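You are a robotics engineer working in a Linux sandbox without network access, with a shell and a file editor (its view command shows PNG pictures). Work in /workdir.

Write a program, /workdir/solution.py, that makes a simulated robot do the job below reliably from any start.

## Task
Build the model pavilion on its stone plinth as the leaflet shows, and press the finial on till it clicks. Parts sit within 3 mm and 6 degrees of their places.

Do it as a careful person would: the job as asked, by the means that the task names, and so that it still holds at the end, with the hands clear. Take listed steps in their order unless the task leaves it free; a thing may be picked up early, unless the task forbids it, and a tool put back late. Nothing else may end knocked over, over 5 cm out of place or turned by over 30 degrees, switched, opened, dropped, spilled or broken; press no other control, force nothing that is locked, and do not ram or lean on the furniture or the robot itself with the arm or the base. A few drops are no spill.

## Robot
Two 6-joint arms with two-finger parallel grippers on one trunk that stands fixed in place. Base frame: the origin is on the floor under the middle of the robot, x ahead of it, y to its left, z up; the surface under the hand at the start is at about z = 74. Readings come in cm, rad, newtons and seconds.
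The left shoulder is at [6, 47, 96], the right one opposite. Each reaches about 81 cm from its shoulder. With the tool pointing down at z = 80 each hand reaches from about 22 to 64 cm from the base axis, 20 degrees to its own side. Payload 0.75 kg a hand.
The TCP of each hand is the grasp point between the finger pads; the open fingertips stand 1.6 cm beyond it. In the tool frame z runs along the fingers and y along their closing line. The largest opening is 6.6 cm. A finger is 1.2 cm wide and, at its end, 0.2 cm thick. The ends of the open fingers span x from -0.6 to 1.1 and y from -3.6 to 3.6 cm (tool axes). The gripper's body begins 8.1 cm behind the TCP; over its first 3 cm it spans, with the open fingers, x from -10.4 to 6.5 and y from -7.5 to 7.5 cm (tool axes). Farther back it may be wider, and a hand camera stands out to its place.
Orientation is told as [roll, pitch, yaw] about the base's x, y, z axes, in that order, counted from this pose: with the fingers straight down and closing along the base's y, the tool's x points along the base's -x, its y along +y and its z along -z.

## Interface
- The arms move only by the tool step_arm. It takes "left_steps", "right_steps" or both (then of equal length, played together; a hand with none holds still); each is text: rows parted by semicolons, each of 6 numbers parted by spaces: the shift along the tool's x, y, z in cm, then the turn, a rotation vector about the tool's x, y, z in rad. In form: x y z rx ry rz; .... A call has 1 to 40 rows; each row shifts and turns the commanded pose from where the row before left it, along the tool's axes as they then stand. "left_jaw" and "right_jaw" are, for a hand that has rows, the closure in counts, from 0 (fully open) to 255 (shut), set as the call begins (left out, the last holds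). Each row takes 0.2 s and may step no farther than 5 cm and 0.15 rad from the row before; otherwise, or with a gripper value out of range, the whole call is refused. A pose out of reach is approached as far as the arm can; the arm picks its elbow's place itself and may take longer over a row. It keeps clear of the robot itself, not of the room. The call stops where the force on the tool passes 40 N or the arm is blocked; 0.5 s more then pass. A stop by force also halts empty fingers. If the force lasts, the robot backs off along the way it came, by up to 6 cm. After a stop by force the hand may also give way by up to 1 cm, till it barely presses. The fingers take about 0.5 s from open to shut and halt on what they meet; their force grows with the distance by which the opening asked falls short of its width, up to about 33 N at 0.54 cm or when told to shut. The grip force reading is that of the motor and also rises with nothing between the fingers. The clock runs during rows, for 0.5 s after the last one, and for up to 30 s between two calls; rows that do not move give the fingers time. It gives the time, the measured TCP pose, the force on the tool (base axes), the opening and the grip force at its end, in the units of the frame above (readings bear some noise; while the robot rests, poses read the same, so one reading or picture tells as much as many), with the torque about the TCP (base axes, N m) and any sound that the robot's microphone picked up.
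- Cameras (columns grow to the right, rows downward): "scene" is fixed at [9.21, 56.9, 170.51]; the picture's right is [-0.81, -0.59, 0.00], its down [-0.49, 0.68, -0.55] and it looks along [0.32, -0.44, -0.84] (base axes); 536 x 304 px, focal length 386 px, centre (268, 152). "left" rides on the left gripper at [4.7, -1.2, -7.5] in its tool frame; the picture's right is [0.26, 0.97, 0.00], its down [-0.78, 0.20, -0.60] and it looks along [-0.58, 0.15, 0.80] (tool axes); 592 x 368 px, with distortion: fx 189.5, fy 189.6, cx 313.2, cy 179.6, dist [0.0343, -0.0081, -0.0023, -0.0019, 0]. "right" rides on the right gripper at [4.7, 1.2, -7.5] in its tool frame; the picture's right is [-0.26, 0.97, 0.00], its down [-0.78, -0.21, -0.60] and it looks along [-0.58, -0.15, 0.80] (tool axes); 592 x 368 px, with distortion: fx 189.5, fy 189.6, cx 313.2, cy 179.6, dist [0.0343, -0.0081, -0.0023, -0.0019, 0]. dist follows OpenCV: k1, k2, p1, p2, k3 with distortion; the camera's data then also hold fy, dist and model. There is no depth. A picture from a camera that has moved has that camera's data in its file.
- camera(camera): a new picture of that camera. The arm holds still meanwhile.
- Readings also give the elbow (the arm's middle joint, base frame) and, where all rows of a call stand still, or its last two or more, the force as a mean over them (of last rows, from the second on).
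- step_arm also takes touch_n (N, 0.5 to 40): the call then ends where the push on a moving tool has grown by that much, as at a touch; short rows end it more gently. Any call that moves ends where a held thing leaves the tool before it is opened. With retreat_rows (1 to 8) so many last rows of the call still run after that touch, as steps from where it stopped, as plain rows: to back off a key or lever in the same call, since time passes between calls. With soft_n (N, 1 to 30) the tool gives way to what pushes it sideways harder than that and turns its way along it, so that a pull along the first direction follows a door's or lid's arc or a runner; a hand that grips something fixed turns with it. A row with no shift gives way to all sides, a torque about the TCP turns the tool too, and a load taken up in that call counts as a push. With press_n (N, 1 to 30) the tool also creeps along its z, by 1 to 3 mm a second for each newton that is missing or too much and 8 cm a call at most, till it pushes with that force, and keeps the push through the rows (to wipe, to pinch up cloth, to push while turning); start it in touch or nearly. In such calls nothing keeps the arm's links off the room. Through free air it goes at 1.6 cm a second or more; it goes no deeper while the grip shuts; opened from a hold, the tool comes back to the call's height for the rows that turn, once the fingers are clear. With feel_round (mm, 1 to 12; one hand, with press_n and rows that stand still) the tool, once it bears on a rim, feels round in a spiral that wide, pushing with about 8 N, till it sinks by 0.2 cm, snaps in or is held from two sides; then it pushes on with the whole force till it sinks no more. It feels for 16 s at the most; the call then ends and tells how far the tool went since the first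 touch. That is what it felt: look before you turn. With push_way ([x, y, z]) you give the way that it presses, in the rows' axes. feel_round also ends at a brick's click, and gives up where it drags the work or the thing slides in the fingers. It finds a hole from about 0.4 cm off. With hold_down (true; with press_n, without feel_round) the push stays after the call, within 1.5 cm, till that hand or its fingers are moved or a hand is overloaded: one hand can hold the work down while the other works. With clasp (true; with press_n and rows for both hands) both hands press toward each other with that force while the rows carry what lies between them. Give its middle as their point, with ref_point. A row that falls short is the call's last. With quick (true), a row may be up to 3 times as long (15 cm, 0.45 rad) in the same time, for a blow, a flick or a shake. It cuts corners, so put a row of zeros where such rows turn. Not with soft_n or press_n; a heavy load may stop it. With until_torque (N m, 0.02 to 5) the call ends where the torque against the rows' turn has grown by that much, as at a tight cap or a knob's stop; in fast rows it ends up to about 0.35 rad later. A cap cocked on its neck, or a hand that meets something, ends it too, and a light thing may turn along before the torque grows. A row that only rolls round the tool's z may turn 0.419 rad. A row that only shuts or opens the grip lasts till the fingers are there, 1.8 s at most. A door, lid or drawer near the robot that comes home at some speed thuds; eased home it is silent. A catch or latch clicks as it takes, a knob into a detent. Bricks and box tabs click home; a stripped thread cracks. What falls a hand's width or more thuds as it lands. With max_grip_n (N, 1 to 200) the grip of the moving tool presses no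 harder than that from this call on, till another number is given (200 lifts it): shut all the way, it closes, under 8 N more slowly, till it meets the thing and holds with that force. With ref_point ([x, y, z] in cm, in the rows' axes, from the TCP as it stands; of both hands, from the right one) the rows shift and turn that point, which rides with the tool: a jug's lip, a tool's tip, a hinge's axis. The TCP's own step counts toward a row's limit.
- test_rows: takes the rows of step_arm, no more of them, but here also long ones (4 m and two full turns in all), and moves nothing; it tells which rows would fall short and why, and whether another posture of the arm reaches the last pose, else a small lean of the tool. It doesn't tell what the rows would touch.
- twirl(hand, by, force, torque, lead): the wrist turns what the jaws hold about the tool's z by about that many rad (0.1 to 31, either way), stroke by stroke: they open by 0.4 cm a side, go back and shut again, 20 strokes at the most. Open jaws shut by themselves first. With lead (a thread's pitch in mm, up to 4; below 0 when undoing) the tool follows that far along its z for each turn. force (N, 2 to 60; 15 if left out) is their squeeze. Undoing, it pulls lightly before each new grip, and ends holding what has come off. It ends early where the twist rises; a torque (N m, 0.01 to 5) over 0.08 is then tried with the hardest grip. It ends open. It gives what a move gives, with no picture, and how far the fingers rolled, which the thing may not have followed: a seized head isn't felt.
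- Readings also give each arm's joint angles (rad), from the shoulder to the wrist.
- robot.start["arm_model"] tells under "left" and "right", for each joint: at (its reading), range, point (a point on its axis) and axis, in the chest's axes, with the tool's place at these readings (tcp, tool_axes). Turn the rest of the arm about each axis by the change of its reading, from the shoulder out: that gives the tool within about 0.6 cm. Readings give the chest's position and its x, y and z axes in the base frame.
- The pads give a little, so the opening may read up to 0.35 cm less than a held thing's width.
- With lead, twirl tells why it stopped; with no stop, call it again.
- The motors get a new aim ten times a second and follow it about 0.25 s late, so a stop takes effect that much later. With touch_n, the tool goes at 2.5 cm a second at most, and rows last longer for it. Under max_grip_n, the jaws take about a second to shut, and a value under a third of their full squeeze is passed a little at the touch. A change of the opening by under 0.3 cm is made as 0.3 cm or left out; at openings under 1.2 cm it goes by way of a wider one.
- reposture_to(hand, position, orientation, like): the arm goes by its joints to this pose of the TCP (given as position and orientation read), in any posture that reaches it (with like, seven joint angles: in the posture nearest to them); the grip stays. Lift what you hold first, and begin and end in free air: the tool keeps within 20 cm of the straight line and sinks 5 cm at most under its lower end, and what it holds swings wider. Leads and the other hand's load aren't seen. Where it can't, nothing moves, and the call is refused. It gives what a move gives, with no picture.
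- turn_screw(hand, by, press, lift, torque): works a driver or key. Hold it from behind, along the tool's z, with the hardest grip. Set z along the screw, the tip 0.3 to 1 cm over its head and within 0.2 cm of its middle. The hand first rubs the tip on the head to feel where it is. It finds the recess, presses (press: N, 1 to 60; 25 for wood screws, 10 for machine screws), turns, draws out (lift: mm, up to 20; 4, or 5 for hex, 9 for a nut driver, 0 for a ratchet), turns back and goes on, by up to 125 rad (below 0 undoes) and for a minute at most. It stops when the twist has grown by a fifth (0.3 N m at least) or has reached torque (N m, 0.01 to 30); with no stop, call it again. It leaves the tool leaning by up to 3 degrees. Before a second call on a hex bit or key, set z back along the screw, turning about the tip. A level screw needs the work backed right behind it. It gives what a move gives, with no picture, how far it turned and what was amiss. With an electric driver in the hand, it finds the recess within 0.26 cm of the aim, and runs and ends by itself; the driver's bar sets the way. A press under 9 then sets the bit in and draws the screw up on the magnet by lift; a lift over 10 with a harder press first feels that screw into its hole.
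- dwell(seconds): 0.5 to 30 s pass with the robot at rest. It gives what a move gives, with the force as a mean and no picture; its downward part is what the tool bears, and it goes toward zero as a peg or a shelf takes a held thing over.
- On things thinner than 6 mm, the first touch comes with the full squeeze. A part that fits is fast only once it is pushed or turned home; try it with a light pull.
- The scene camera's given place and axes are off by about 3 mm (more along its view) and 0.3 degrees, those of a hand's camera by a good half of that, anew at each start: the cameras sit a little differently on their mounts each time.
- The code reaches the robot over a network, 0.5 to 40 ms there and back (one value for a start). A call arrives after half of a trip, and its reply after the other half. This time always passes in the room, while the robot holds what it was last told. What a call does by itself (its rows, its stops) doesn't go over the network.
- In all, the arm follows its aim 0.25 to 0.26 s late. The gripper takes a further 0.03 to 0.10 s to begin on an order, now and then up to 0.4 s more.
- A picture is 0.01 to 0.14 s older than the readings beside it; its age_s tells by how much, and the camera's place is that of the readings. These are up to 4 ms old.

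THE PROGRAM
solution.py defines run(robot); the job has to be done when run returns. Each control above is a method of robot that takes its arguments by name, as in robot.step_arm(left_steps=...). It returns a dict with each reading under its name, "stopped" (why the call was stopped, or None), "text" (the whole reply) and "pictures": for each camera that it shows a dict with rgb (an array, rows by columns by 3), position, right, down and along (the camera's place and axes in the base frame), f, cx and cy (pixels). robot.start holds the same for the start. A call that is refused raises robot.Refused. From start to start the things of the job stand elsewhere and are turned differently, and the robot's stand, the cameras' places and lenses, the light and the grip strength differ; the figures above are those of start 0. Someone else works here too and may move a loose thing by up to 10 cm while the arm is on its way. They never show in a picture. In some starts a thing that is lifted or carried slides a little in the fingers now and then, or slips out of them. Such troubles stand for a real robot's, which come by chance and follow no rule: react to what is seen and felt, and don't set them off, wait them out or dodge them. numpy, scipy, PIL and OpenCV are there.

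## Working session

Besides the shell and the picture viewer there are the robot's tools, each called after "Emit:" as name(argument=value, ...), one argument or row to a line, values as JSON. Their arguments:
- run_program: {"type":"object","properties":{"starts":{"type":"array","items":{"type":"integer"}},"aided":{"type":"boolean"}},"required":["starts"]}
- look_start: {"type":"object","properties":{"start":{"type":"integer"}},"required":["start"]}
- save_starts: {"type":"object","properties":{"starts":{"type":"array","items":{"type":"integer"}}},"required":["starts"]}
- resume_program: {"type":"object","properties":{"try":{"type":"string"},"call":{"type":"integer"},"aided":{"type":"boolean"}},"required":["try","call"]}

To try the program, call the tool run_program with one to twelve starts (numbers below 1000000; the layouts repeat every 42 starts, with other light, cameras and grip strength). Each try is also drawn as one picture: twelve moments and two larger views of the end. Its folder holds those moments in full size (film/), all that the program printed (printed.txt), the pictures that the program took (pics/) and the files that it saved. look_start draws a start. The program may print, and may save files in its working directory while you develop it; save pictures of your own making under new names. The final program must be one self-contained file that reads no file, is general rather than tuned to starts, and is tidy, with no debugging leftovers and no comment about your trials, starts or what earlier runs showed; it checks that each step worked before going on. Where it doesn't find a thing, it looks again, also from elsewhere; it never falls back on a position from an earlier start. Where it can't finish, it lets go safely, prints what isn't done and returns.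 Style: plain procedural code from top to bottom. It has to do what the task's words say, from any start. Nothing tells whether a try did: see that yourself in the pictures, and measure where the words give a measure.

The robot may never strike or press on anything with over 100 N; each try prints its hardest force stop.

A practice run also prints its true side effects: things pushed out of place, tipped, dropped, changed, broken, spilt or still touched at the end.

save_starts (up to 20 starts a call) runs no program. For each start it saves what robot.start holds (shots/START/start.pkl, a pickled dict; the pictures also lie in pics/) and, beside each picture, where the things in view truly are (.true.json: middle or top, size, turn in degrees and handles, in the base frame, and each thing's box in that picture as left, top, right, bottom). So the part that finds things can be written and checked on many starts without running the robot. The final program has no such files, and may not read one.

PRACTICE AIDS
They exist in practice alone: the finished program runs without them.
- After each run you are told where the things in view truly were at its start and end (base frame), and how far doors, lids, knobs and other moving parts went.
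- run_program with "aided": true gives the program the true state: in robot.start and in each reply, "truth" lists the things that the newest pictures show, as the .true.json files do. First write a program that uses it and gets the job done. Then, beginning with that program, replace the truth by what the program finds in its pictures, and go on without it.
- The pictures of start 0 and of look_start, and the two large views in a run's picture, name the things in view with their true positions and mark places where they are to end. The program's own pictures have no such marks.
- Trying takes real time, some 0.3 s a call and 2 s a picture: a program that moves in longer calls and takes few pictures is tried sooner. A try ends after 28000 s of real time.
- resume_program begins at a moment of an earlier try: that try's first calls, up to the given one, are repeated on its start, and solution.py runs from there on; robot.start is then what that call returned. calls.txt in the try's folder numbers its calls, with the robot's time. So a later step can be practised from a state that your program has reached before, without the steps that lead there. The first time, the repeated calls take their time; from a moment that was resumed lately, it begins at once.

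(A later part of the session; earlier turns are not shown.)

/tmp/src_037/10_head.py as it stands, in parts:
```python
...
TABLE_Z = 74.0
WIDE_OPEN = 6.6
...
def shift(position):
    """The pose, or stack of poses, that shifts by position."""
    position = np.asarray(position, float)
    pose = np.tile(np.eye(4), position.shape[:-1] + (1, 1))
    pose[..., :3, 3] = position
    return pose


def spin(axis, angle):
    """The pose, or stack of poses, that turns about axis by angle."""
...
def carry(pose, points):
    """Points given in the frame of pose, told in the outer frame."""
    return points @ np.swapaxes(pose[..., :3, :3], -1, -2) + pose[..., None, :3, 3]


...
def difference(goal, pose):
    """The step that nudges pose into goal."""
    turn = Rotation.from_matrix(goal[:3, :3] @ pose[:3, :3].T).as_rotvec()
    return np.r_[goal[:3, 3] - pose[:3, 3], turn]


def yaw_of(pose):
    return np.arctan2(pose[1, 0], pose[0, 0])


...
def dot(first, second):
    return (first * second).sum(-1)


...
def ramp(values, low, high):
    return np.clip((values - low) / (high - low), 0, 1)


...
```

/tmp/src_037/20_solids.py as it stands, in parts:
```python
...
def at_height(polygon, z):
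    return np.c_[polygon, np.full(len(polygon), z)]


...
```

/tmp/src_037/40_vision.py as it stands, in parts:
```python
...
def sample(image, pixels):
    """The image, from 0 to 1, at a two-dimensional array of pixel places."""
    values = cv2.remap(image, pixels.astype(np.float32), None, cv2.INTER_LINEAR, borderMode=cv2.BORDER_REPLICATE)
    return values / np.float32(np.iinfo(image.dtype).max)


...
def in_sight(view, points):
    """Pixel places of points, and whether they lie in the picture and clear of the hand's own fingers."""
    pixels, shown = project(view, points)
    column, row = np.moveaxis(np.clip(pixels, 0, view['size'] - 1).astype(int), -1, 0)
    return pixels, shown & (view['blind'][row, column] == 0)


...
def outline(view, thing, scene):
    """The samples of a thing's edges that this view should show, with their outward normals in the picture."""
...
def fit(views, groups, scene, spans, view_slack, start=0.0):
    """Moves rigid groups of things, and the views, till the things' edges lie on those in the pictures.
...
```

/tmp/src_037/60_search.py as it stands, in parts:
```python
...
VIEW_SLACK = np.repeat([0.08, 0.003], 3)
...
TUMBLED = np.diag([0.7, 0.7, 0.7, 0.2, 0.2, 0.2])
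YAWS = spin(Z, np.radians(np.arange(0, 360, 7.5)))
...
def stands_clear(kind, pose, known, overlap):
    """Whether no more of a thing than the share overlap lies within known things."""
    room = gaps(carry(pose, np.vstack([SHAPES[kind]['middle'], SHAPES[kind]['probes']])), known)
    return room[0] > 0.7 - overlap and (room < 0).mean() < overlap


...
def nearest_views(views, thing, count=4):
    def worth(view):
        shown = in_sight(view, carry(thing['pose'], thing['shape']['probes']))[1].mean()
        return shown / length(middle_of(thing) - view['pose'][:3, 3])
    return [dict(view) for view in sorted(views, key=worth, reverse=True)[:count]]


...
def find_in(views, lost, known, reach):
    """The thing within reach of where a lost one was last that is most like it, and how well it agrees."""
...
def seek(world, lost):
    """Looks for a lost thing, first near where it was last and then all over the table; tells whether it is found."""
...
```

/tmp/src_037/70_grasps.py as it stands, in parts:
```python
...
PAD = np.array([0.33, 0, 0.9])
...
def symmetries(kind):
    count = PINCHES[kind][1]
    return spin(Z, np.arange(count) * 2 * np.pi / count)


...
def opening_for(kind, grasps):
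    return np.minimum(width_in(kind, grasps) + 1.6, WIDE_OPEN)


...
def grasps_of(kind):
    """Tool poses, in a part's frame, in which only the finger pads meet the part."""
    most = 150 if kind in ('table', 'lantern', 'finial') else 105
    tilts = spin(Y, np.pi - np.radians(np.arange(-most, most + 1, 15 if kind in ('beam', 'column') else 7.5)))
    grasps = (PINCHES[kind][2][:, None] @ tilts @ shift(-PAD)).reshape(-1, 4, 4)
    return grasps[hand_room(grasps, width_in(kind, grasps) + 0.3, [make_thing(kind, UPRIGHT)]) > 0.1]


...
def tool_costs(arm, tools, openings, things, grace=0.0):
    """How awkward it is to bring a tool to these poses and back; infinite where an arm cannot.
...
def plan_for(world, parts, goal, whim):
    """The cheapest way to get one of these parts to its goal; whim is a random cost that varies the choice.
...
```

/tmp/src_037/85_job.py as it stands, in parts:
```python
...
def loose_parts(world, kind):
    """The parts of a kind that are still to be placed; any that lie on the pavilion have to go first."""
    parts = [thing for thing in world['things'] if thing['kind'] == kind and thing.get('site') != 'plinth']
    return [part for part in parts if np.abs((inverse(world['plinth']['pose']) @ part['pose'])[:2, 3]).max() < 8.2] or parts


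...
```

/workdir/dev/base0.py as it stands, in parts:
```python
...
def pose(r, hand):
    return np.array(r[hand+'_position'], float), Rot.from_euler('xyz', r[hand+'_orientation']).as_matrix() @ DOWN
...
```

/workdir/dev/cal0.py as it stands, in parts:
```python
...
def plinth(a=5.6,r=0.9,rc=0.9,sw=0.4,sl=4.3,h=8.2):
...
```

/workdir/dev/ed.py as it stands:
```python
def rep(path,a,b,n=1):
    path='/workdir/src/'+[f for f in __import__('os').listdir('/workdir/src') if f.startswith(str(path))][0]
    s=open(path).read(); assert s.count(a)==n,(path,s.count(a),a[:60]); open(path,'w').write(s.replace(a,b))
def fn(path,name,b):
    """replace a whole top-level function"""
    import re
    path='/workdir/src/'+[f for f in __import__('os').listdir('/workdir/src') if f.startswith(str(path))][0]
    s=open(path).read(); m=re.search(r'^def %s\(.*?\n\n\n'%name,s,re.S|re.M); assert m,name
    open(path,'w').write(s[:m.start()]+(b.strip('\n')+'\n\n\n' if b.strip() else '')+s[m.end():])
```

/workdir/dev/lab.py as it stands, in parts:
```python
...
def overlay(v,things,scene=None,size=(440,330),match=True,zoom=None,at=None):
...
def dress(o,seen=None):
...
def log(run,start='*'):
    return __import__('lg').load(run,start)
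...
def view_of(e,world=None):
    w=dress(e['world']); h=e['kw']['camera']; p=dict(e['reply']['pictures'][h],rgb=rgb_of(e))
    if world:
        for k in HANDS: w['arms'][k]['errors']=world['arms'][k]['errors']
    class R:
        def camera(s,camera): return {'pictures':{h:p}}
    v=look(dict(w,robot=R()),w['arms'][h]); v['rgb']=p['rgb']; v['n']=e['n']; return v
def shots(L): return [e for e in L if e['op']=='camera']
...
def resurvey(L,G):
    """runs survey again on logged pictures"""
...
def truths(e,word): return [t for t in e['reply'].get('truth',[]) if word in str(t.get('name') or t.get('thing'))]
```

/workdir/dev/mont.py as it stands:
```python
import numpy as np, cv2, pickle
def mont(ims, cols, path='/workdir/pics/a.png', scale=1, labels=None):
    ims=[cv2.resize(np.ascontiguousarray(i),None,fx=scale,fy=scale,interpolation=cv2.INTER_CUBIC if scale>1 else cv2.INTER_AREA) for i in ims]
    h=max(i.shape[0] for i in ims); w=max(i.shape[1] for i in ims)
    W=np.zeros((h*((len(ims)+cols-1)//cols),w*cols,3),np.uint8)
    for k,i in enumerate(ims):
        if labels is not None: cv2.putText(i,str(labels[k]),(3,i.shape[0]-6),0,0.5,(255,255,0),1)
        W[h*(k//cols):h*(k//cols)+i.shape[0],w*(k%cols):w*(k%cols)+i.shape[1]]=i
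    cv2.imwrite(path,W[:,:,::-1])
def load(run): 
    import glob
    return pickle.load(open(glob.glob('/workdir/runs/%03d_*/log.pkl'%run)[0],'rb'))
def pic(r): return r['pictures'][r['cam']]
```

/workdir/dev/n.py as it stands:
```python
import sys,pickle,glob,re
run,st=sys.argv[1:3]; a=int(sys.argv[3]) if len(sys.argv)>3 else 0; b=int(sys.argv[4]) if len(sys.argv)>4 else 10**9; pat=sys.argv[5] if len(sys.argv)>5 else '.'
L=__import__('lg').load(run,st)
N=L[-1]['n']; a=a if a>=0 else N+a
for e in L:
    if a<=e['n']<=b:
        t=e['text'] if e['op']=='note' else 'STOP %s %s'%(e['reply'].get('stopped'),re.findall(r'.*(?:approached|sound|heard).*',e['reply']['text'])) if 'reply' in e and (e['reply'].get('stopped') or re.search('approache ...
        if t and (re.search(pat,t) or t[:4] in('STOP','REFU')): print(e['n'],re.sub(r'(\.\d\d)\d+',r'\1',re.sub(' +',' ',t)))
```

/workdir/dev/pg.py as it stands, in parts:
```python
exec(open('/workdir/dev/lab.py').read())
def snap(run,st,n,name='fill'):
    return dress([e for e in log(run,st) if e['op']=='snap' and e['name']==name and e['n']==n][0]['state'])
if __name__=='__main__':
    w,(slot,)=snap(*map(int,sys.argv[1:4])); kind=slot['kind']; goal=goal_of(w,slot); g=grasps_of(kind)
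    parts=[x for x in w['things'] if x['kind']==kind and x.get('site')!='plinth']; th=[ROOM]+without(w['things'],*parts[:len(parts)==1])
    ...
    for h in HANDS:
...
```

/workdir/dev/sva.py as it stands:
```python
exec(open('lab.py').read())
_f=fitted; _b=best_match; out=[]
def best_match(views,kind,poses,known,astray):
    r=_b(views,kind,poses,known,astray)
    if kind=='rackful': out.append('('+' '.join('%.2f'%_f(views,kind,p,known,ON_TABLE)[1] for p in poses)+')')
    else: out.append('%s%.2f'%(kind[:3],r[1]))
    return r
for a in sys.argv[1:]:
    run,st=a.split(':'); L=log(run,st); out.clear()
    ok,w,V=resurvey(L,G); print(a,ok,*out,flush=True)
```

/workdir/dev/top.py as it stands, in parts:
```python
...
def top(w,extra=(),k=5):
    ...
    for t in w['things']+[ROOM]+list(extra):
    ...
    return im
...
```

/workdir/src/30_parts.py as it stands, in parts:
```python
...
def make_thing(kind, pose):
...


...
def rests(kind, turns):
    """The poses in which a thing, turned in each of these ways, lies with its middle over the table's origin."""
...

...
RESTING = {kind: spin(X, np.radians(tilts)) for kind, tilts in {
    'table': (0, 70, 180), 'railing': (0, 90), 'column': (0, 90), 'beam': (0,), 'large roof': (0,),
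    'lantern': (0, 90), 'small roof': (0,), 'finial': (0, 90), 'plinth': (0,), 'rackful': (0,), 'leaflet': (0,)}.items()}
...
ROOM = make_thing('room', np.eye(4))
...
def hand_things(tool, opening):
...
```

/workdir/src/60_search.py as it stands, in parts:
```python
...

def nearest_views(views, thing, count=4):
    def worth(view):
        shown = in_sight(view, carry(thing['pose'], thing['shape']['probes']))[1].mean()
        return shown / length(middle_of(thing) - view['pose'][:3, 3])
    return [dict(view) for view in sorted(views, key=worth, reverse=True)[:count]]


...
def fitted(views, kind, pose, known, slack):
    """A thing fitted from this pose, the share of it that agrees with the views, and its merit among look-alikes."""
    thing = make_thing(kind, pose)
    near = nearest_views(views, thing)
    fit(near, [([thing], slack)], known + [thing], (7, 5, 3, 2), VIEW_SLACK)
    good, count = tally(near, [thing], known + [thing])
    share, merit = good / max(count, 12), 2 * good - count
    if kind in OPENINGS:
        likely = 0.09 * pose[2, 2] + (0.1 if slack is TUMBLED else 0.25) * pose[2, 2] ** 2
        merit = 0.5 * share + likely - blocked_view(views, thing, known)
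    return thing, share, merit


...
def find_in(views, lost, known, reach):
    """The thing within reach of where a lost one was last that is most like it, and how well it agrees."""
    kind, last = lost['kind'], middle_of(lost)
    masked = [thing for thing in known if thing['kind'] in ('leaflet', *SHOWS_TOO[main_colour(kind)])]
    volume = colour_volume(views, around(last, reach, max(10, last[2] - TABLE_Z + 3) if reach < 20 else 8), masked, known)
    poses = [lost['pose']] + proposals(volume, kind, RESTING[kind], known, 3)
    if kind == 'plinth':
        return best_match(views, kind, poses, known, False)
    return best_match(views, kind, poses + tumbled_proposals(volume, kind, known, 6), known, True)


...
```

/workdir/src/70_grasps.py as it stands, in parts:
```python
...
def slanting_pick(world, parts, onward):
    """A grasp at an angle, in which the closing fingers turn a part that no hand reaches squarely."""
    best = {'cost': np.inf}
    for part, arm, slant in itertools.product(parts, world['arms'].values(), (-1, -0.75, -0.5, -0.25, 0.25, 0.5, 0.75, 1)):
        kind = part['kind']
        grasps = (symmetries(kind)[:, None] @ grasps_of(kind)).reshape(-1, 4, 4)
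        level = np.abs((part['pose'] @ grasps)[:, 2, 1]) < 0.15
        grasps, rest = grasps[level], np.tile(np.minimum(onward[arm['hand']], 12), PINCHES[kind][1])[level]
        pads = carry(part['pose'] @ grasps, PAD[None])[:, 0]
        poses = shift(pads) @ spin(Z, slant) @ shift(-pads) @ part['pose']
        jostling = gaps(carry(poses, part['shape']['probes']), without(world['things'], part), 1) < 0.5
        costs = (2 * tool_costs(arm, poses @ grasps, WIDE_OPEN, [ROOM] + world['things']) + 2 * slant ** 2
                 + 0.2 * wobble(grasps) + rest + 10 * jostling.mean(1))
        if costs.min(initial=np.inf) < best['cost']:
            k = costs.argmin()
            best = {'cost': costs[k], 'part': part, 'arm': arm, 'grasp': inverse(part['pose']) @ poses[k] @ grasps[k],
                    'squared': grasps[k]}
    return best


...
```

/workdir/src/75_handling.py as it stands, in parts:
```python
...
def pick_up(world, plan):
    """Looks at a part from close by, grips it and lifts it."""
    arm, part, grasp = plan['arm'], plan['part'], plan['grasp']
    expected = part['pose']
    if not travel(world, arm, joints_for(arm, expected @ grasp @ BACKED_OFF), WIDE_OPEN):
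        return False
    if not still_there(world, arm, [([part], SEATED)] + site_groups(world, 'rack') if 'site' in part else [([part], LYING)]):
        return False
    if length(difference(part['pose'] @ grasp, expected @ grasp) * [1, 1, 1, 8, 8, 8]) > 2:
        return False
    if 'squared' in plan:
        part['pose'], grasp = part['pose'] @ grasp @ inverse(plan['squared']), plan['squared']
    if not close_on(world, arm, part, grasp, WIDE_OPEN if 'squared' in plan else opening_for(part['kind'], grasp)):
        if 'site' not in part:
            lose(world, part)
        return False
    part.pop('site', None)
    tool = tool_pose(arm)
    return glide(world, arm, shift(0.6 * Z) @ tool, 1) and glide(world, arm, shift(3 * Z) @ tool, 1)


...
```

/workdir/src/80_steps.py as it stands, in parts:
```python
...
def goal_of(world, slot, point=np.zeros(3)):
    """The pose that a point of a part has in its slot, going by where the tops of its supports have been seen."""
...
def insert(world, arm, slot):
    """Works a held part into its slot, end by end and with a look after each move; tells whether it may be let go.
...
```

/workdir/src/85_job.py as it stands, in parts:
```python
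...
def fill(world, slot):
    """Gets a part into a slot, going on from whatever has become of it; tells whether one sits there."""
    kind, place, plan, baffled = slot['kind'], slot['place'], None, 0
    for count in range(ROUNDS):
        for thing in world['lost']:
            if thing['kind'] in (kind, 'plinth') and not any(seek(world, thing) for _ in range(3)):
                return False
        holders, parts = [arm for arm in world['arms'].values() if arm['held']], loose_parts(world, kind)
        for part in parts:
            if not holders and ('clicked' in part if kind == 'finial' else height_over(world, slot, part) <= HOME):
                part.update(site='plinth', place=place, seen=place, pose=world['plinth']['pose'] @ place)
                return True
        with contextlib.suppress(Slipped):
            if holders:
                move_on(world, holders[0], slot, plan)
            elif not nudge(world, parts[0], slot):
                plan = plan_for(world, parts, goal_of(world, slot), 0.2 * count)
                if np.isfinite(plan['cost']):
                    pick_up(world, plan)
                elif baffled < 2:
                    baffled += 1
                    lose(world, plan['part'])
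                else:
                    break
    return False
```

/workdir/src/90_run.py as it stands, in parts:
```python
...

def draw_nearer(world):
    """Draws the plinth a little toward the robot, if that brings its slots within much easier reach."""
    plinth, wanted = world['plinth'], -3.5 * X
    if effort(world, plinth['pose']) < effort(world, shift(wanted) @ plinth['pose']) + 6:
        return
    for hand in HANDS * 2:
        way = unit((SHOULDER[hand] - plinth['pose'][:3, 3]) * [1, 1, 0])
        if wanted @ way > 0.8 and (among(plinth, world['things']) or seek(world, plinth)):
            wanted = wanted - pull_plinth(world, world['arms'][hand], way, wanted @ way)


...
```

```bash
cd /workdir/dev; cat > /tmp/a.py <<'E'
exec(open('lab.py').read())
L=log('037',61)
w=[e for e in L if e['op']=='snap'][0]['state'][0]
print([(t['kind'],t['pose'][:3,3].round(1)) for t in w['things'] if 'roof' in t['kind']],[t['kind'] for t in w['lost']])
print([(t['centre'],t['yaw']) for e in shots(L)[:8] for t in truths(e,'roof')][:2])
_f=fitted; ims=[]
def fitted(views,kind,pose,known,slack):
    r=_f(views,kind,pose,known,slack)
    if 'roof' in kind: print(kind,pose[:3,3],round(np.degrees(yaw_of(pose))),r[0]['pose'][:3,3],round(np.degrees(yaw_of(r[0]['pose']))),r[1:],stands_clear(kind,r[0]['pose'],known,0.1))
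    if kind=='large roof' and len(ims)<4:
        t=r[0]; near=nearest_views(views,t); fit(near,[([t],slack)],known+[t],(7,5,3,2),VIEW_SLACK)
        for v in near:
            ims.append(overlay(v,[t],known+[t],size=(400,300)))
    return r
ok,w,V=resurvey(L,G)
cv2.imwrite('/workdir/pics/a.png',np.vstack([np.hstack(ims[:2]),np.hstack(ims[2:])])[...,::-1])
E
python3 /tmp/a.py
```

```text
[('small roof', array([ 36.7, -41.4,  74. ]))] ['large roof']
[([56.6, -44.2, 76.6], -100.0), ([36.5, -41.7, 76.7], 36.0)]
large roof [ 57.5 -38.5  74. ] 172 [ 57.66  -39.649  74.   ] 168 (np.float64(0.2149916091739698), np.float64(-305.69999999999993)) True
large roof [ 58.  -40.5  74. ] -158 [ 57.397 -41.631  74.   ] -158 (np.float64(0.05986185725249424), np.float64(-458.80000000000007)) True
large roof [ 55.5 -38.5  74. ] -173 [ 57.712 -39.346  74.   ] 168 (np.float64(0.22126382898931185), np.float64(-297.29999999999995)) True
large roof [ 57.  -36.5  74. ] 172 [ 58.416 -36.018  74.   ] 166 (np.float64(0.16054227613271493), np.float64(-380.6)) True
small roof [ 37.5 -41.   74. ] 38 [ 36.763 -41.367  74.   ] 36 (np.float64(0.41230677764566), np.float64(-98.33333333333326)) True
small roof [ 38. -39.  74.] 172 [ 38.145 -40.918  74.   ] 153 (np.float64(0.09561075195644776), np.float64(-396.1666666666667)) True
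small roof [ 39.5 -40.5  74. ] 112 [ 37.702 -40.933  74.   ] 127 (np.float64(0.18924601982577352), np.float64(-344.83333333333326)) True
small roof [ 61.5 -39.5  74. ] 158 [ 61.27  -40.676  74.   ] 167 (np.float64(0.2141427618412275), np.float64(-285.66666666666663)) True
```

View /workdir/pics/a.png

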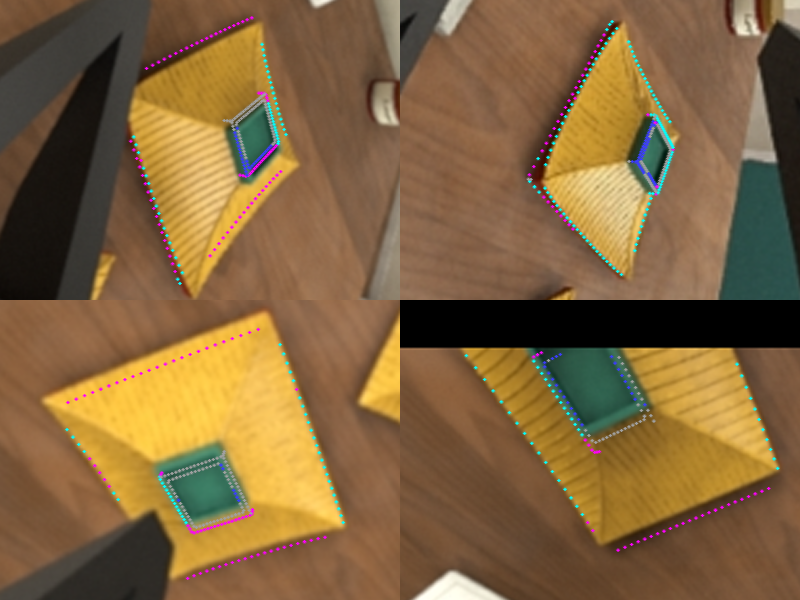

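```bash
cd /workdir/dev; cat > /tmp/e.py <<'E'
from ed import *
rep(60,"known + [thing], (7, 5, 3, 2), VIEW_SLACK)","known + [thing], (24, 24, 16, 11) * ('roof' in kind) + (7, 5, 3, 2), VIEW_SLACK)")
E
python3 -c "import sys; sys.path.insert(0,'.'); exec(open('/tmp/e.py').read())"
sed -i "s/    if kind=='rackful': out.*/    if 0: pass/" sva.py
python3 sva.py $(ls -d ../runs/03[47]_start* | sed 's/.*runs.//; s/_start/:/') > /tmp/oa.txt & python3 sva.py $(ls -d ../runs/03[56]_start* | sed 's/.*runs.//; s/_start/:/') >/tmp/ob.txt; wait; cat /tmp/oa.txt /tmp/ob.txt | wc -l;  cat /tmp/oa.txt /tmp/ob.txt | grep -E "False|(rac|lar|sma|lan|tab|bea|fin)0\.[0-4]|:61"
```

```text
44
037:61 True lea0.43 rac0.85 lar0.73 sma0.47 lan0.67 tab0.82 bea0.86 bea0.89 bea0.64 bea0.74 fin0.88
035:10 True lea0.47 rac0.75 lar0.60 sma0.49 lan0.66 tab0.82 bea0.87 bea0.79 bea0.90 bea0.63 fin0.60
```

```bash
cd /workdir/dev; cat > /tmp/e.py <<'E'
from ed import *
rep(90,"""    draw_nearer(world)
    for steps""","""    for thing in world['lost']:
        seek(world, thing)
    draw_nearer(world)
    for steps""")
E
python3 -c "import sys; sys.path.insert(0,'.'); exec(open('/tmp/e.py').read())"
cat > /tmp/a.py <<'E'
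exec(open('lab.py').read())
L=log('037',73); S=[e for e in shots(L) if 125<e['n']<200]
print([e['n'] for e in S],truths(S[2],'model table'),truths(S[2],'plinth'))
ims=[]
for e in [e for e in S if e['n']>=139][:6]:
    v=view_of(e); w=dress(e['world']); p=w['plinth']
    ims.append(overlay(v,[],None,size=(400,300),at=carry(p['pose'],p['shape']['points'])))
cv2.imwrite('/workdir/pics/a.png',np.vstack([np.hstack(ims[:3]),np.hstack(ims[3:])])[...,::-1])
E
python3 /tmp/a.py; cat sk.py | head -30
```

```text
[127, 130, 143, 147, 151, 156, 159, 162, 167, 170, 173, 176, 179, 184, 187, 190, 193, 196] [] []
"""sk.py run start a b: replays find_in on the pictures between calls a and b, shows look-alikes"""
exec(open('/workdir/dev/lab.py').read())
def case(run,st,a,b):
    L=log(run,st); S=[e for e in shots(L) if a<e['n']<=b]; V=[view_of(e) for e in S]; w=dress(S[-1]['world'])
    return w,V,w['lost'][-1]
if __name__=='__main__':
    w,V,lost=case(*map(int,sys.argv[1:5])); t=time.time()
    th,share=find_in(V,lost,w['things'],18); print(th['pose'][:3,3],th['pose'][:3,2],share,time.time()-t)
    for al in look_alikes(th['kind'],th['pose']):
        x,s,m=fitted(V,th['kind'],al,w['things'],TUMBLED); print(middle_of(x),x['pose'][:3,2],round(s,2),round(m,2))
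    mont([overlay(v,[th],w['things']+[th],(300,260)) for v in V]+[overlay(v,[],w['things']+[th],(300,260),at=carry(th['pose'],th['shape']['points'])) for v in V],min(6,len(V)))
```

View /workdir/pics/a.png

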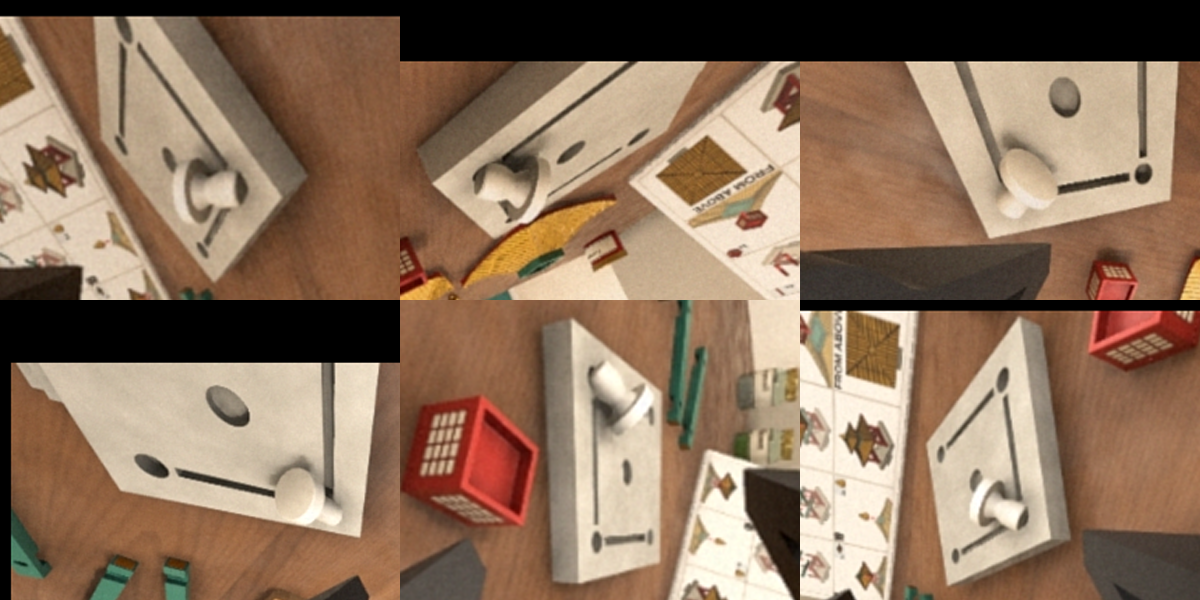

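```bash
cd /workdir/dev; cat > /tmp/e.py <<'E'
from ed import *
rep(60,'''def nearest_views(''','''def shaded_proposals(views, kind, plinth, count):
    """The poses on the plinth in which the outline of a kind that has the plinth's colour best follows changes of shade."""
    poses = shift(plinth['pose'][:3, 3] + (2.4 - TABLE_Z) * Z) @ (YAWS[::2, None] @ rests(kind, RESTING[kind])).reshape(-1, 4, 4)
    offsets = at_height(np.mgrid[-8:8:0.3, -8:8:0.3].reshape(2, -1).T, 0) @ plinth['pose'][:3, :3].T
    scores = np.zeros((len(poses), len(offsets)))
    for view in nearest_views(views, plinth, 6):
        shade = cv2.GaussianBlur(np.log(view['light'].sum(2, np.float32) + 650), (0, 0), 1.2)
        slopes = np.uint8(255 * ramp(np.dstack(np.gradient(shade)[::-1]), -0.3, 0.3))
        for pose, score in zip(poses, scores):
            thing = make_thing(kind, pose)
            edges = outline(view, thing, [thing])
            if len(edges['points']):
                pixels, shown = in_sight(view, edges['points'] + offsets[:, None])
                slope = sample(slopes, pixels) - 0.5
                score += (shown * (2 * dot(slope, edges['normals']) ** 2 - dot(slope, slope)) / (dot(slope, slope) + 0.003)).mean(1)
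    best = np.unravel_index(scores.argsort(None)[::-1][:2000], scores.shape)
    found = shift(offsets[best[1]]) @ poses[best[0]]
    return list(found[np.sort(np.unique((found[:, :3, 2:] * [1.5, 0.5]).round(), axis=0, return_index=True)[1])[:count]])


def nearest_views(''')
rep(60,'''    if kind == 'plinth':
        return best_match''','''    if kind == 'table':
        poses += [pose for base in known if base['kind'] == 'plinth' for pose in shaded_proposals(views, kind, base, 5)]
    if kind == 'plinth':
        return best_match''')
E
python3 -c "import sys; sys.path.insert(0,'.'); exec(open('/tmp/e.py').read())"
cat > /tmp/a.py <<'E'
exec(open('lab.py').read())
L=log('037',73); print([e['text'] for e in L if e['op']=='note' and e['text'].startswith('seek')])
ims=[]
for a in [int(re.match(r'seek\[(\d+)',e['text'])[1]) for e in L if e['op']=='note' and e['text'].startswith('seek')]:
    S=[e for e in shots(L) if e['n']>a][:6]; V=[view_of(e) for e in S]; w=dress(S[-1]['world']); lost=w['lost'][-1]
    t=time.time(); P=shaded_proposals(V,'table',w['plinth'],5); print('%.1fs'%(time.time()-t))
    for p in P:
        th,s,m=fitted(V,'table',p,w['things'],TUMBLED); print(p[:3,3],p[:3,2],'->',th['pose'][:3,3],th['pose'][:3,2],round(s,2))
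    th,share=find_in(V,lost,w['things'],18); print('found',th['pose'][:3,3],th['pose'][:3,2],share)
    if not ims: ims=[overlay(v,[th],w['things']+[th],(300,220)) for v in V]
cv2.imwrite('/workdir/pics/a.png',np.vstack([np.hstack(ims[:3]),np.hstack(ims[3:])])[...,::-1])
E
python3 /tmp/a.py
```

```text
['seek[138] table@[44.6 -0.4 79.5] -> False 16.3s', 'seek[218] table@[44.6 -0.4 79.5] -> False 18.3s', 'seek[301] table@[44.6 -0.4 79.5] -> False 19.3s']
15.4s
[42.094  1.515 77.305] [ 0.908 -0.243  0.342] -> [42.765  1.504 76.752] [ 0.865 -0.191  0.464] 0.74
[41.777  0.89  77.305] [ 0.94  -0.     0.342] -> [42.179  1.267 77.259] [ 0.956 -0.118  0.27 ] 0.49
[42.019  1.794 77.305] [ 0.814 -0.47   0.342] -> [41.921  1.395 76.918] [ 0.832 -0.291  0.472] 0.38
[46.744  2.066 77.305] [-0.814 -0.47   0.342] -> [46.739  1.924 77.243] [-0.838 -0.448  0.311] 0.36
[46.884 -0.387 77.305] [-0.908  0.243  0.342] -> [46.768 -0.508 77.323] [-0.905  0.247  0.346] 0.31
found [42.766  1.508 76.75 ] [ 0.865 -0.19   0.464] 0.7310126582278482
16.8s
[42.35   1.671 77.305] [ 0.908 -0.243  0.342] -> [42.813  1.567 76.718] [ 0.869 -0.195  0.455] 0.68
[47.3    0.65  77.305] [-0.94   0.     0.342] -> [47.193  1.531 77.033] [-0.905 -0.228  0.359] 0.33
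[42.217  2.619 77.305] [ 0.814 -0.47   0.342] -> [42.369  2.149 76.904] [ 0.831 -0.403  0.383] 0.37
[47.157  0.158 77.305] [-0.814  0.47   0.342] -> [46.673  0.446 77.047] [-0.781  0.392  0.486] 0.45
[46.884 -0.387 77.305] [-0.908  0.243  0.342] -> [46.76   0.209 77.476] [-0.949  0.126  0.29 ] 0.37
found [42.811  1.567 76.717] [ 0.87  -0.193  0.453] 0.6987499999999999
15.1s
[42.35   1.671 77.305] [ 0.908 -0.243  0.342] -> [42.702  1.521 76.801] [ 0.876 -0.194  0.442] 0.71
[41.777  0.89  77.305] [ 0.94  -0.     0.342] -> [42.708  1.513 76.785] [ 0.878 -0.196  0.437] 0.72
[46.744  2.066 77.305] [-0.814 -0.47   0.342] -> [46.917  1.954 77.118] [-0.855 -0.382  0.349] 0.42
[46.39  -0.312 77.305] [-0.814  0.47   0.342] -> [46.624 -0.087 77.005] [-0.847  0.378  0.374] 0.4
[42.019  1.794 77.305] [ 0.814 -0.47   0.342] -> [42.076  2.042 77.528] [ 0.838 -0.503  0.213] 0.3
found [42.717  1.523 76.788] [ 0.876 -0.194  0.441] 0.7099236641221375
```

View /workdir/pics/a.png

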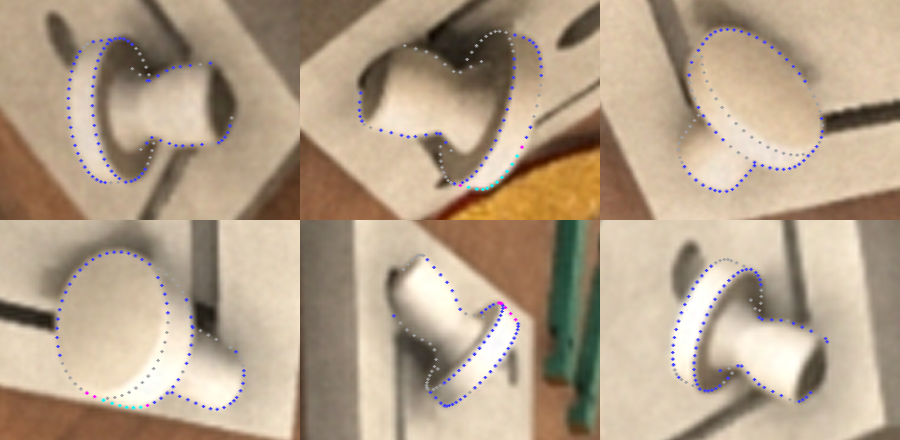

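```bash
cd /workdir/dev; cat > /tmp/e.py <<'E'
from ed import *
fn(60,'shaded_proposals','''def shaded_proposals(views, plinth, count):
    """The poses on the plinth in which the outline of the model's table, of the same stone, best follows changes of shade."""
    upright, lying, overturned = rests('table', RESTING['table'])
    poses = shift(plinth['pose'][:3, 3] + (2.4 - TABLE_Z) * Z) @ [upright, overturned, *YAWS[::2] @ lying]
    offsets = at_height(np.mgrid[-8:8:0.35, -8:8:0.35].reshape(2, -1).T, 0) @ plinth['pose'][:3, :3].T
    scores = np.zeros((len(poses), len(offsets)))
    for view in nearest_views(views, plinth, 6):
        shade = cv2.GaussianBlur(np.log(view['light'].sum(2, np.float32) + 650), (0, 0), 1.2)
        slopes = np.uint8(255 * ramp(np.dstack(np.gradient(shade)[::-1]), -0.3, 0.3))
        for pose, score in zip(poses, scores):
            edges = outline(view, table := make_thing('table', pose), [table])
            if len(edges['points']):
                pixels, shown = in_sight(view, edges['points'] + offsets[:, None])
                slope = sample(slopes, pixels) - 0.5
                across, whole = dot(slope, edges['normals']) ** 2, dot(slope, slope)
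                score += (shown * (2 * across - whole) / (whole + 0.003)).mean(1)
    return [shift(offsets[scores[k].argmax()]) @ poses[k] for k in np.argsort(-scores.max(1))[:count]]
''')
rep(60,"shaded_proposals(views, kind, base, 5)","shaded_proposals(views, base, 4)")
E
python3 -c "import sys; sys.path.insert(0,'.'); exec(open('/tmp/e.py').read())"
cat > /tmp/a.py <<'E'
exec(open('lab.py').read())
L=log('037',73)
for a in (138,218,301):
    S=[e for e in shots(L) if e['n']>a][:6]; V=[view_of(e) for e in S]; w=dress(S[-1]['world']); lost=w['lost'][-1]
    t=time.time(); th,share=find_in(V,lost,w['things'],18); print('found',th['pose'][:3,3],th['pose'][:3,2],share,time.time()-t)
for st in (73,60,61,79):
    ok,w,V=resurvey(log('037',st),G); P=shaded_proposals(V,w['plinth'],4); K=[t for t in w['things'] if t['kind']!='table']
    print(st,[round(best_match(V,'table',[p],K,True)[1],2) for p in P])
E
python3 /tmp/a.py
```

```text
found [42.765  1.51  76.754] [ 0.865 -0.191  0.465] 0.7385416666666669 6.3459577560424805
found [42.815  1.568 76.714] [ 0.871 -0.192  0.453] 0.6912499999999999 6.130597352981567
found [42.722  1.526 76.79 ] [ 0.875 -0.194  0.444] 0.702290076335878 6.103543758392334
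73 [np.float64(0.29), np.float64(0.19), np.float64(0.22), np.float64(0.28)]
60 [np.float64(0.2), np.float64(0.16), np.float64(0.27), np.float64(0.18)]
61 [np.float64(0.35), np.float64(0.15), np.float64(0.2), np.float64(0.22)]
79 [np.float64(0.22), np.float64(0.21), np.float64(0.23), np.float64(0.23)]
```

```bash
cd /workdir/dev; python3 s.py 037 68 | cut -c1-400 | head -1; python3 n.py 037 68 0 9999 'slanting_pick|fill' | cut -c1-120 | tail -7;  ls -d ../runs/*start26; python3 s.py 034 26 | head -1 | cut -c1-400
```

```text
68| ta130:v_uv_uLPkp!kpv. ra286:pwss. ra342:phws. ra401:pwss. co458:pv. co505:pv. co566:phv. co624:pv. be699:pv^v. be757:LPkLPKKK FAIL 
566 fill[505] column@ -> True 6.8s
624 fill[566] column@ -> True 8.3s
673 fill[624] column@ -> True 7.3s
757 fill[699] beam@ -> True 7.3s
757 slanting_pick[757] [1] {} -> plan(6.79 left beam@[71.4 21.6 74. ]) 0.2s
788 slanting_pick[788] [1] {} -> plan(7.04 left beam@[73.6 19.9 74. ]) 0.2s
939 fill[757] beam@ -> False 60.8s
../runs/017_start26
../runs/033_start26Traceback (most recent call last):
  File "/workdir/dev/s.py", line 5, in <module>
    L=__import__('lg').load(run,st); o=''; cur=''; ways='1'
  File "/workdir/dev/lg.py", line 4, in load
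    return pickle.loads(b''.join(open(p,'rb').read() for p in parts))
                        ~~~~~~~~^^^^^^^^^^^^^^^^^^^^^^^^^^^^^^^^^^^^
  File "/workdir/dev/lg.py", line 4, in <genexpr>
    return pickle.loads(b''.join(open(p,'rb').read() for p in parts))
                                 ~~~~^^^^^^^^
FileNotFoundError: [Errno 2] No such file or directory: '/workdir/runs/034_start26/log.pkl'
```

```bash
cd /workdir/dev; python3 s.py 033 26 | head -1 | cut -c1-400; python3 n.py 037 68 757 772 | cut -c1-120 | tail -14; cat > /tmp/a.py <<'E'
exec(open('lab.py').read())
import matplotlib; matplotlib.use('Agg'); import matplotlib.pyplot as plt
E
python3 /tmp/a.py 2>&1 | tail -1; head -20 top.py
```

```text
26| ta127:v_uv_upv. ra166:pwss. ra214:phws. ra280:pw^^w^wss. co393:pv. co447:pv. co494:phv. co566:pv^v^v. be702:LPkpv. be783:phv. be852:phwvv. be937:pwv.n la1011:pv. la1055:pv. sm1096:pv^v. fi1167:pv<snap>_. 
757 plan_for[757] [3] 0.00 -> plan(6.79 left beam@[71.4 21.6 74. ]) 0.8s
759 travel[757] right [ 0. -0.35 1.75 0. 1.45 0. ] -> True 0.1s
761 travel[757] left [-0.23 0.87 1.12 -0.21 0.6 0.34] 6.60 -> True 0.4s
762 measure[761] -> [0.95 1. ] 0.1s
763 glide[762] left 0.60 6.60 -> True 0.0s
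764 glide[763] left 0.30 -> True 0.0s
765 glide[764] left 0.17 -> True 0.0s
768 glide[767] left -> True 0.0s
769 glide[768] left -> True 0.0s
769 let_go[766] left 6.60 -> None 0.0s
769 close_on[762] left beam@[76.8 25.6 74. ] 6.60 -> False 0.0s
769 lose[769] beam@[76.8 25.6 74. ] -> None 0.0s
769 pick_up[757] plan(6.79 left beam@[76.8 25.6 74. ]) -> False 0.5s
771 travel[769] left [-0.39 0.59 2.01 2.51 0.74 -1.63] 6.60 -> True 0.4s
ModuleNotFoundError: No module named 'matplotlib'
exec(open('/workdir/dev/pg.py').read().split("if __name__")[0])
def top(w,extra=(),k=5):
    im=np.full((80*k,150*k,3),255,np.uint8); P=lambda p:np.c_[(75-p[:,1])*k,(80-p[:,0])*k].astype(np.int32)
    C=dict(red=(200,0,0),green=(0,150,0),yellow=(220,200,0),stone=(130,130,130),tan=(200,150,100),gold=(250,150,0),black=(0,0,0))
    for x in range(0,80,10): cv2.line(im,(0,x*k),(150*k,x*k),(225,)*3)
    for y in range(5,150,10): cv2.line(im,(y*k,0),(y*k,80*k),(225,)*3)
    for t in w['things']+[ROOM]+list(extra):
        for b in t['shape']['solids']: cv2.polylines(im,[cv2.convexHull(P(carry(t['pose'],b['points'])))],True,C[b['colour']])
    return im
if __name__=='__main__':
    mont([top(snap(31,18,1090)[0]),top(layout(18)),top(layout(9)),top(layout(21))],2)
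```

```bash
cd /workdir/dev; cat > /tmp/a.py <<'E'
__name__='x'
exec(open('top.py').read())
L=log('037',68)
print([(e['n'],e['reply']['left_width']) for e in L if e['op']=='step_arm' and (764<e['n']<768 or 794<e['n']<802)])
w,(slot,)=dress([e for e in L if e['op']=='snap' and e['n']==757][0]['state'])
parts=loose_parts(w,'beam'); print([(p['pose'][:3,3],round(np.degrees(yaw_of(p['pose']))),p['pose'][2,2].round()) for p in parts])
plan=plan_for(w,parts,goal_of(w,slot),0); T=plan['part']['pose']@plan['grasp']; print(T, carry(plan['squared'],PAD[None]), difference(plan['grasp'],plan['squared']))
im=top(w,hand_things(T,6.6),8)
cv2.imwrite('/workdir/pics/a.png',im[:480,150:900,::-1])
for e in shots(L):
    if e['n'] in (762,772,793,803): print(e['n'],[(t['centre'],t['yaw']) for t in truths(e,'beam') if t['centre'][0]>68])
E
python3 /tmp/a.py
```

```text
[(765, 6.6), (766, 0.0), (767, 6.59), (795, 6.59), (796, 6.58), (797, 0.0), (798, 6.58), (799, 6.58), (800, 6.58)]
[(array([56.688, 23.905, 75.39 ]), -84, np.float64(-1.0)), (array([71.431, 21.634, 74.   ]), -83, np.float64(1.0)), (array([67.07 , 20.587, 75.39 ]), -89, np.float64(-1.0))]
[[-0.78   0.433  0.451 70.428]
 [ 0.375  0.901 -0.217 28.652]
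 [-0.5    0.    -0.866 75.944]
 [ 0.     0.     0.     1.   ]] [[-7.  0.  1.]] [ 0.075 -0.138  0.     0.     0.     1.   ]
762 [([72.2, 21.3, 74.7], -83.0)]
772 [([74.3, 19.6, 74.7], -86.0)]
803 [([82.8, 19.1, 74.7], -33.0)]
```

View /workdir/pics/a.png

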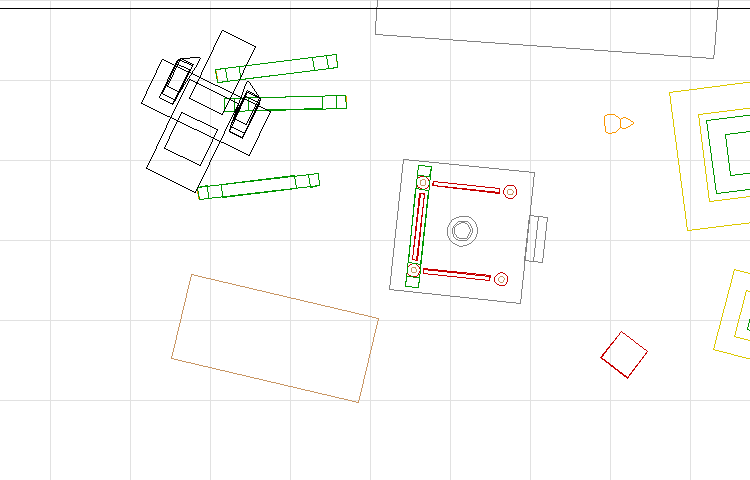

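```bash
cd /workdir/dev; cat > /tmp/a.py <<'E'
exec(open('lab.py').read())
L=log('037',68)
w,(slot,)=dress([e for e in L if e['op']=='snap' and e['n']==757][0]['state'])
part=loose_parts(w,'beam')[1]; arm=w['arms']['left']; kind='beam'
grasps = (symmetries(kind)[:, None] @ grasps_of(kind)).reshape(-1, 4, 4)
grasps=grasps[np.abs((part['pose'] @ grasps)[:, 2, 1]) < 0.15]
loc=carry(grasps,PAD[None])[:,0]; pads=carry(part['pose'],loc)
for op in (6.6,3.6):
 for roll in (0,.15,.3,.45):
  o=[]
  for slant in (0,.25,-.25,.5,-.5,.75,-.75):
    poses = shift(pads) @ spin(Z, slant) @ spin(part['pose'][:3,0],roll) @ shift(-pads) @ part['pose']
    c=tool_costs(arm,poses@grasps,op,[ROOM]+w['things'])
    if np.isfinite(c.min()): o.append('%.2f: %.1f@%s'%(slant,c.min(),loc[c.argmin()][[0,2]].round(1)))
  print(op,roll,*o)
E
python3 /tmp/a.py; grep -l . /dev/null; for r in 031 032 033 034 035 036 037; do for d in ../runs/${r}_start*; do python3 n.py $r ${d##*start} 0 9999 'slanting_pick.*plan\([0-9]' | cut -c1-100 | sed "s/^/$r ${d##*start} /"; done; done 2>/dev/null | head -40
```

```text
6.6 0
6.6 0.15
6.6 0.3
6.6 0.45
3.6 0 0.75: 1.4@[-7.  1.]
3.6 0.15
3.6 0.3
3.6 0.45
031 1 1150 slanting_pick[1150] [1] -> plan(2.39 right beam@[59.5 -4.5 74. ]) 0.1s
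031 1 1258 slanting_pick[1258] [1] -> plan(1.98 left beam@[63.4 22.7 75.4]) 0.1s
031 1 1275 slanting_pick[1275] [1] -> plan(2.00 left beam@[63.4 22.7 75.4]) 0.1s
031 1 1608 STOP None ['heard: snap']
031 15 784 STOP stopped in row 7 (right hand): the held thing left the tool; the commanded pose is now the 
031 18 759 slanting_pick[759] [1] -> plan(2.01 left beam@[67. 40.1 74. ]) 0.2s
031 18 1090 slanting_pick[1090] [1] -> plan(0.17 right large roof@[ 55.3 -14.6 74. ]) 0.2s
031 18 1110 slanting_pick[1110] [1] -> plan(0.17 right large roof@[ 50. -16. 74.]) 0.2s
031 18 1129 slanting_pick[1129] [1] -> plan(0.17 right large roof@[ 50. -16. 74.]) 0.2s
031 18 1146 slanting_pick[1146] [1] -> plan(0.17 right large roof@[ 56. -22. 74.]) 0.2s
031 18 1169 slanting_pick[1169] [1] -> plan(0.17 right large roof@[ 50. -16. 74.]) 0.2s
031 18 1185 slanting_pick[1185] [1] -> plan(0.17 right large roof@[ 50. -16. 74.]) 0.2s
031 18 1203 slanting_pick[1203] [1] -> plan(0.17 right large roof@[ 56. -22. 74.]) 0.2s
031 18 1222 slanting_pick[1222] [1] -> plan(0.17 right large roof@[ 50. -16. 74.]) 0.2s
031 18 1238 slanting_pick[1238] [1] -> plan(0.17 right large roof@[ 56. -22. 74.]) 0.2s
031 18 1255 slanting_pick[1255] [1] -> plan(0.17 right large roof@[ 50. -16. 74.]) 0.2s
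031 18 1276 slanting_pick[1276] [1] -> plan(0.17 right large roof@[ 50. -16. 74.]) 0.2s
031 18 1295 slanting_pick[1295] [1] -> plan(0.17 right large roof@[ 56. -22. 74.]) 0.2s
031 20 77 STOP stopped in row 6 (left hand): the held thing left the tool; the commanded pose is now the me
031 20 897 slanting_pick[897] [1] -> plan(2.64 left beam@[66.2 19.3 75.4]) 0.1s
031 21 176 STOP None ['left hand out of reach, approached as far as the arm can: row 1 (row 1: joint 2 at i
031 21 181 STOP None ['left hand out of reach, approached as far as the arm can: row 2 (row 2: joint 2 at i
031 21 203 STOP None ['left hand out of reach, approached as far as the arm can: row 1 (row 1: joint 2 at i
031 21 222 STOP None ['left hand out of reach, approached as far as the arm can: row 1 (row 1: joint 2 at i
031 4 1717 STOP None ['heard: snap']
032 18 67 slanting_pick[67] [1] {} -> plan(2.44 left beam@[67. 40.1 74. ]) 0.2s
032 18 67 slanting_pick[67] [1] {} -> plan(12.17 right large roof@[ 55.3 -14.7 74. ]) 0.1s
032 18 67 slanting_pick[67] [1] {} -> plan(2.44 left beam@[67. 40.1 74. ]) 0.2s
033 19 1145 slanting_pick[1145] [1] {} -> plan(6.08 right finial@[ 38.9 -20.1 75.1]) 0.1s
033 19 1192 STOP None ['heard: thud']
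033 20 67 slanting_pick[67] [1] {} -> plan(4.45 left beam@[66.3 19.3 75.4]) 0.1s
033 20 67 slanting_pick[67] [1] {} -> plan(4.33 left beam@[66.3 19.3 75.4]) 0.1s
033 20 837 slanting_pick[837] [1] {} -> plan(4.46 left beam@[66.3 19.3 75.4]) 0.1s
033 20 1192 STOP None ['heard: snap']
033 21 1268 STOP None ['heard: snap']
033 26 67 slanting_pick[67] [1] {} -> plan(5.88 left beam@[71.4 21.7 74. ]) 0.2s
033 26 67 slanting_pick[67] [1] {} -> plan(3.51 left beam@[67.1 20.6 75.4]) 0.1s
033 26 67 slanting_pick[67] [1] {} -> plan(5.62 left beam@[71.4 21.7 74. ]) 0.2s
033 26 67 slanting_pick[67] [1] {} -> plan(2.96 left beam@[67.1 20.6 75.4]) 0.1s
033 26 783 slanting_pick[783] [1] {} -> plan(5.53 left beam@[71.4 21.7 74. ]) 0.1s
```

```bash
cd /workdir/dev; sed -i 's/for op in (6.6,3.6)/for op in (5.6,5,4.5,4,3.6)/; s/for roll in (0,.15,.3,.45)/for roll in (0,-.15,-.3)/; s/for slant in (0,.25,-.25,.5,-.5,.75,-.75)/for slant in (0,.2,.3,.4,.5,.6,.7,.8,.9)/' /tmp/a.py; python3 /tmp/a.py
```

```text
5.6 0 0.90: 1.2@[-7.  1.]
5.6 -0.15
5.6 -0.3
5 0 0.80: 1.3@[-7.  1.] 0.90: 1.2@[-7.  1.]
5 -0.15
5 -0.3
4.5 0 0.60: 2.0@[-7.  1.] 0.70: 1.6@[-7.  1.] 0.80: 1.3@[-7.  1.] 0.90: 1.2@[-7.  1.]
4.5 -0.15
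4.5 -0.3
4 0 0.60: 2.0@[-7.  1.] 0.70: 1.6@[-7.  1.] 0.80: 1.3@[-7.  1.]
4 -0.15
4 -0.3
3.6 0 0.40: 1.7@[-7.  1.] 0.60: 2.0@[-7.  1.] 0.70: 1.6@[-7.  1.]
3.6 -0.15
3.6 -0.3
```

```bash
cd /workdir/dev; cat > /tmp/e.py <<'E'
from ed import *
rep(70,"(-1, -0.75, -0.5, -0.25, 0.25, 0.5, 0.75, 1)):","np.linspace(-0.8, 0.8, 12)):")
rep(70,"""        costs = (2 * tool_costs(arm, poses @ grasps, WIDE_OPEN,""","""        openings = np.minimum(opening_for(kind, grasps) + 1.3 * abs(slant), WIDE_OPEN)
        costs = (2 * tool_costs(arm, poses @ grasps, openings,""")
rep(70,"'squared': grasps[k]}","'squared': grasps[k], 'opening': openings[k]}")
rep(75,"WIDE_OPEN if 'squared' in plan else opening_for(part['kind'], grasp)","plan.get('opening', opening_for(part['kind'], grasp))")
E
python3 -c "import sys; sys.path.insert(0,'.'); exec(open('/tmp/e.py').read())"; cat res.py build.sh; python3 n.py 037 55 60 140 'press|STOP' | cut -c1-150 | head -32
```

```text
"""res.py run start n: builds a solution that goes on from the fill that began at call n"""
import sys,pickle,zlib,base64,os
run,st,n=map(int,sys.argv[1:4]); L=__import__('lg').load(run,st)
e=[e for e in L if e['op']=='snap' and e['name'] in('fill','end') and e['n']==n][0]
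open('/workdir/dev/x3.py','w').write('''
def trial(robot):
    world,_=_resume(robot,%r)
    print(build(world)); withdraw(world)
'''%base64.b64encode(zlib.compress(pickle.dumps(e['state']))))
os.system('/workdir/dev/build.sh dev/x1.py dev/x3.py')
#!/bin/bash
# build.sh [extra files]: development build; build.sh final: clean build
cd /workdir
if [ "$1" = final ]; then cat src/[0-9]*.py | sed -e :a -e '/^\n*$/{$d;N;ba' -e '}' > solution.py; else cat src/[0-9]*.py dev/tail.py "$@" > solution.py; fi
python3 -c "exec(open('solution.py').read())" && wc -l solution.py
89  press 4 0.01 [0. 0. 0. 0. 0. 0.]
90  press 7 0.11 [ 0.08 0.09 -0.00 -0.02 0.02 -0.01]
91  press 10 0.34 [ 0.29 0.31 0.06 -5.37 1.28 -5.50]
92  press 13 0.86 [ 0.28 0.31 0.22 -7.25 -2.98 -7.28]
93  press 13 1.49 [ -0.15 -0.17 0.12 -15.29 -5.80 -12.36]
94  press 13 2.12 [ -0.60 -0.65 0.07 -17.31 -4.83 -10.30]
95  press 13 2.77 [-0.96 -1.05 0.00 -9.54 0.29 -9.98]
97 STOP stopped in row 1 (left hand): the force on the tool passed its limit at 40 N (the readings are from after the stop); the commanded pose is now
119  press 4 0.01 [0. 0. 0. 0. 0. 0.]
120  press 7 0.10 [ 0.01 -0.01 -0.19 1.31 2.13 -0.96]
121  press 10 0.20 [ 0.03 -0.03 -0.06 5.42 -2.07 2.38]
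122  press 13 0.43 [ 0.11 -0.10 -0.13 6.99 -1.99 5.40]
123  press 16 0.96 [ 0.11 -0.10 0.10 10.55 -3.60 6.54]
124  press 16 1.82 [ 0.01 -0.01 1.07 16.87 -11.85 10.80]
125  press 16 2.67 [ 0.06 -0.05 2.84 13.43 -15.72 15.05 ]
126  press 16 3.75 [-0.06 0.06 2.80 10.04 -8.88 8.17]
```

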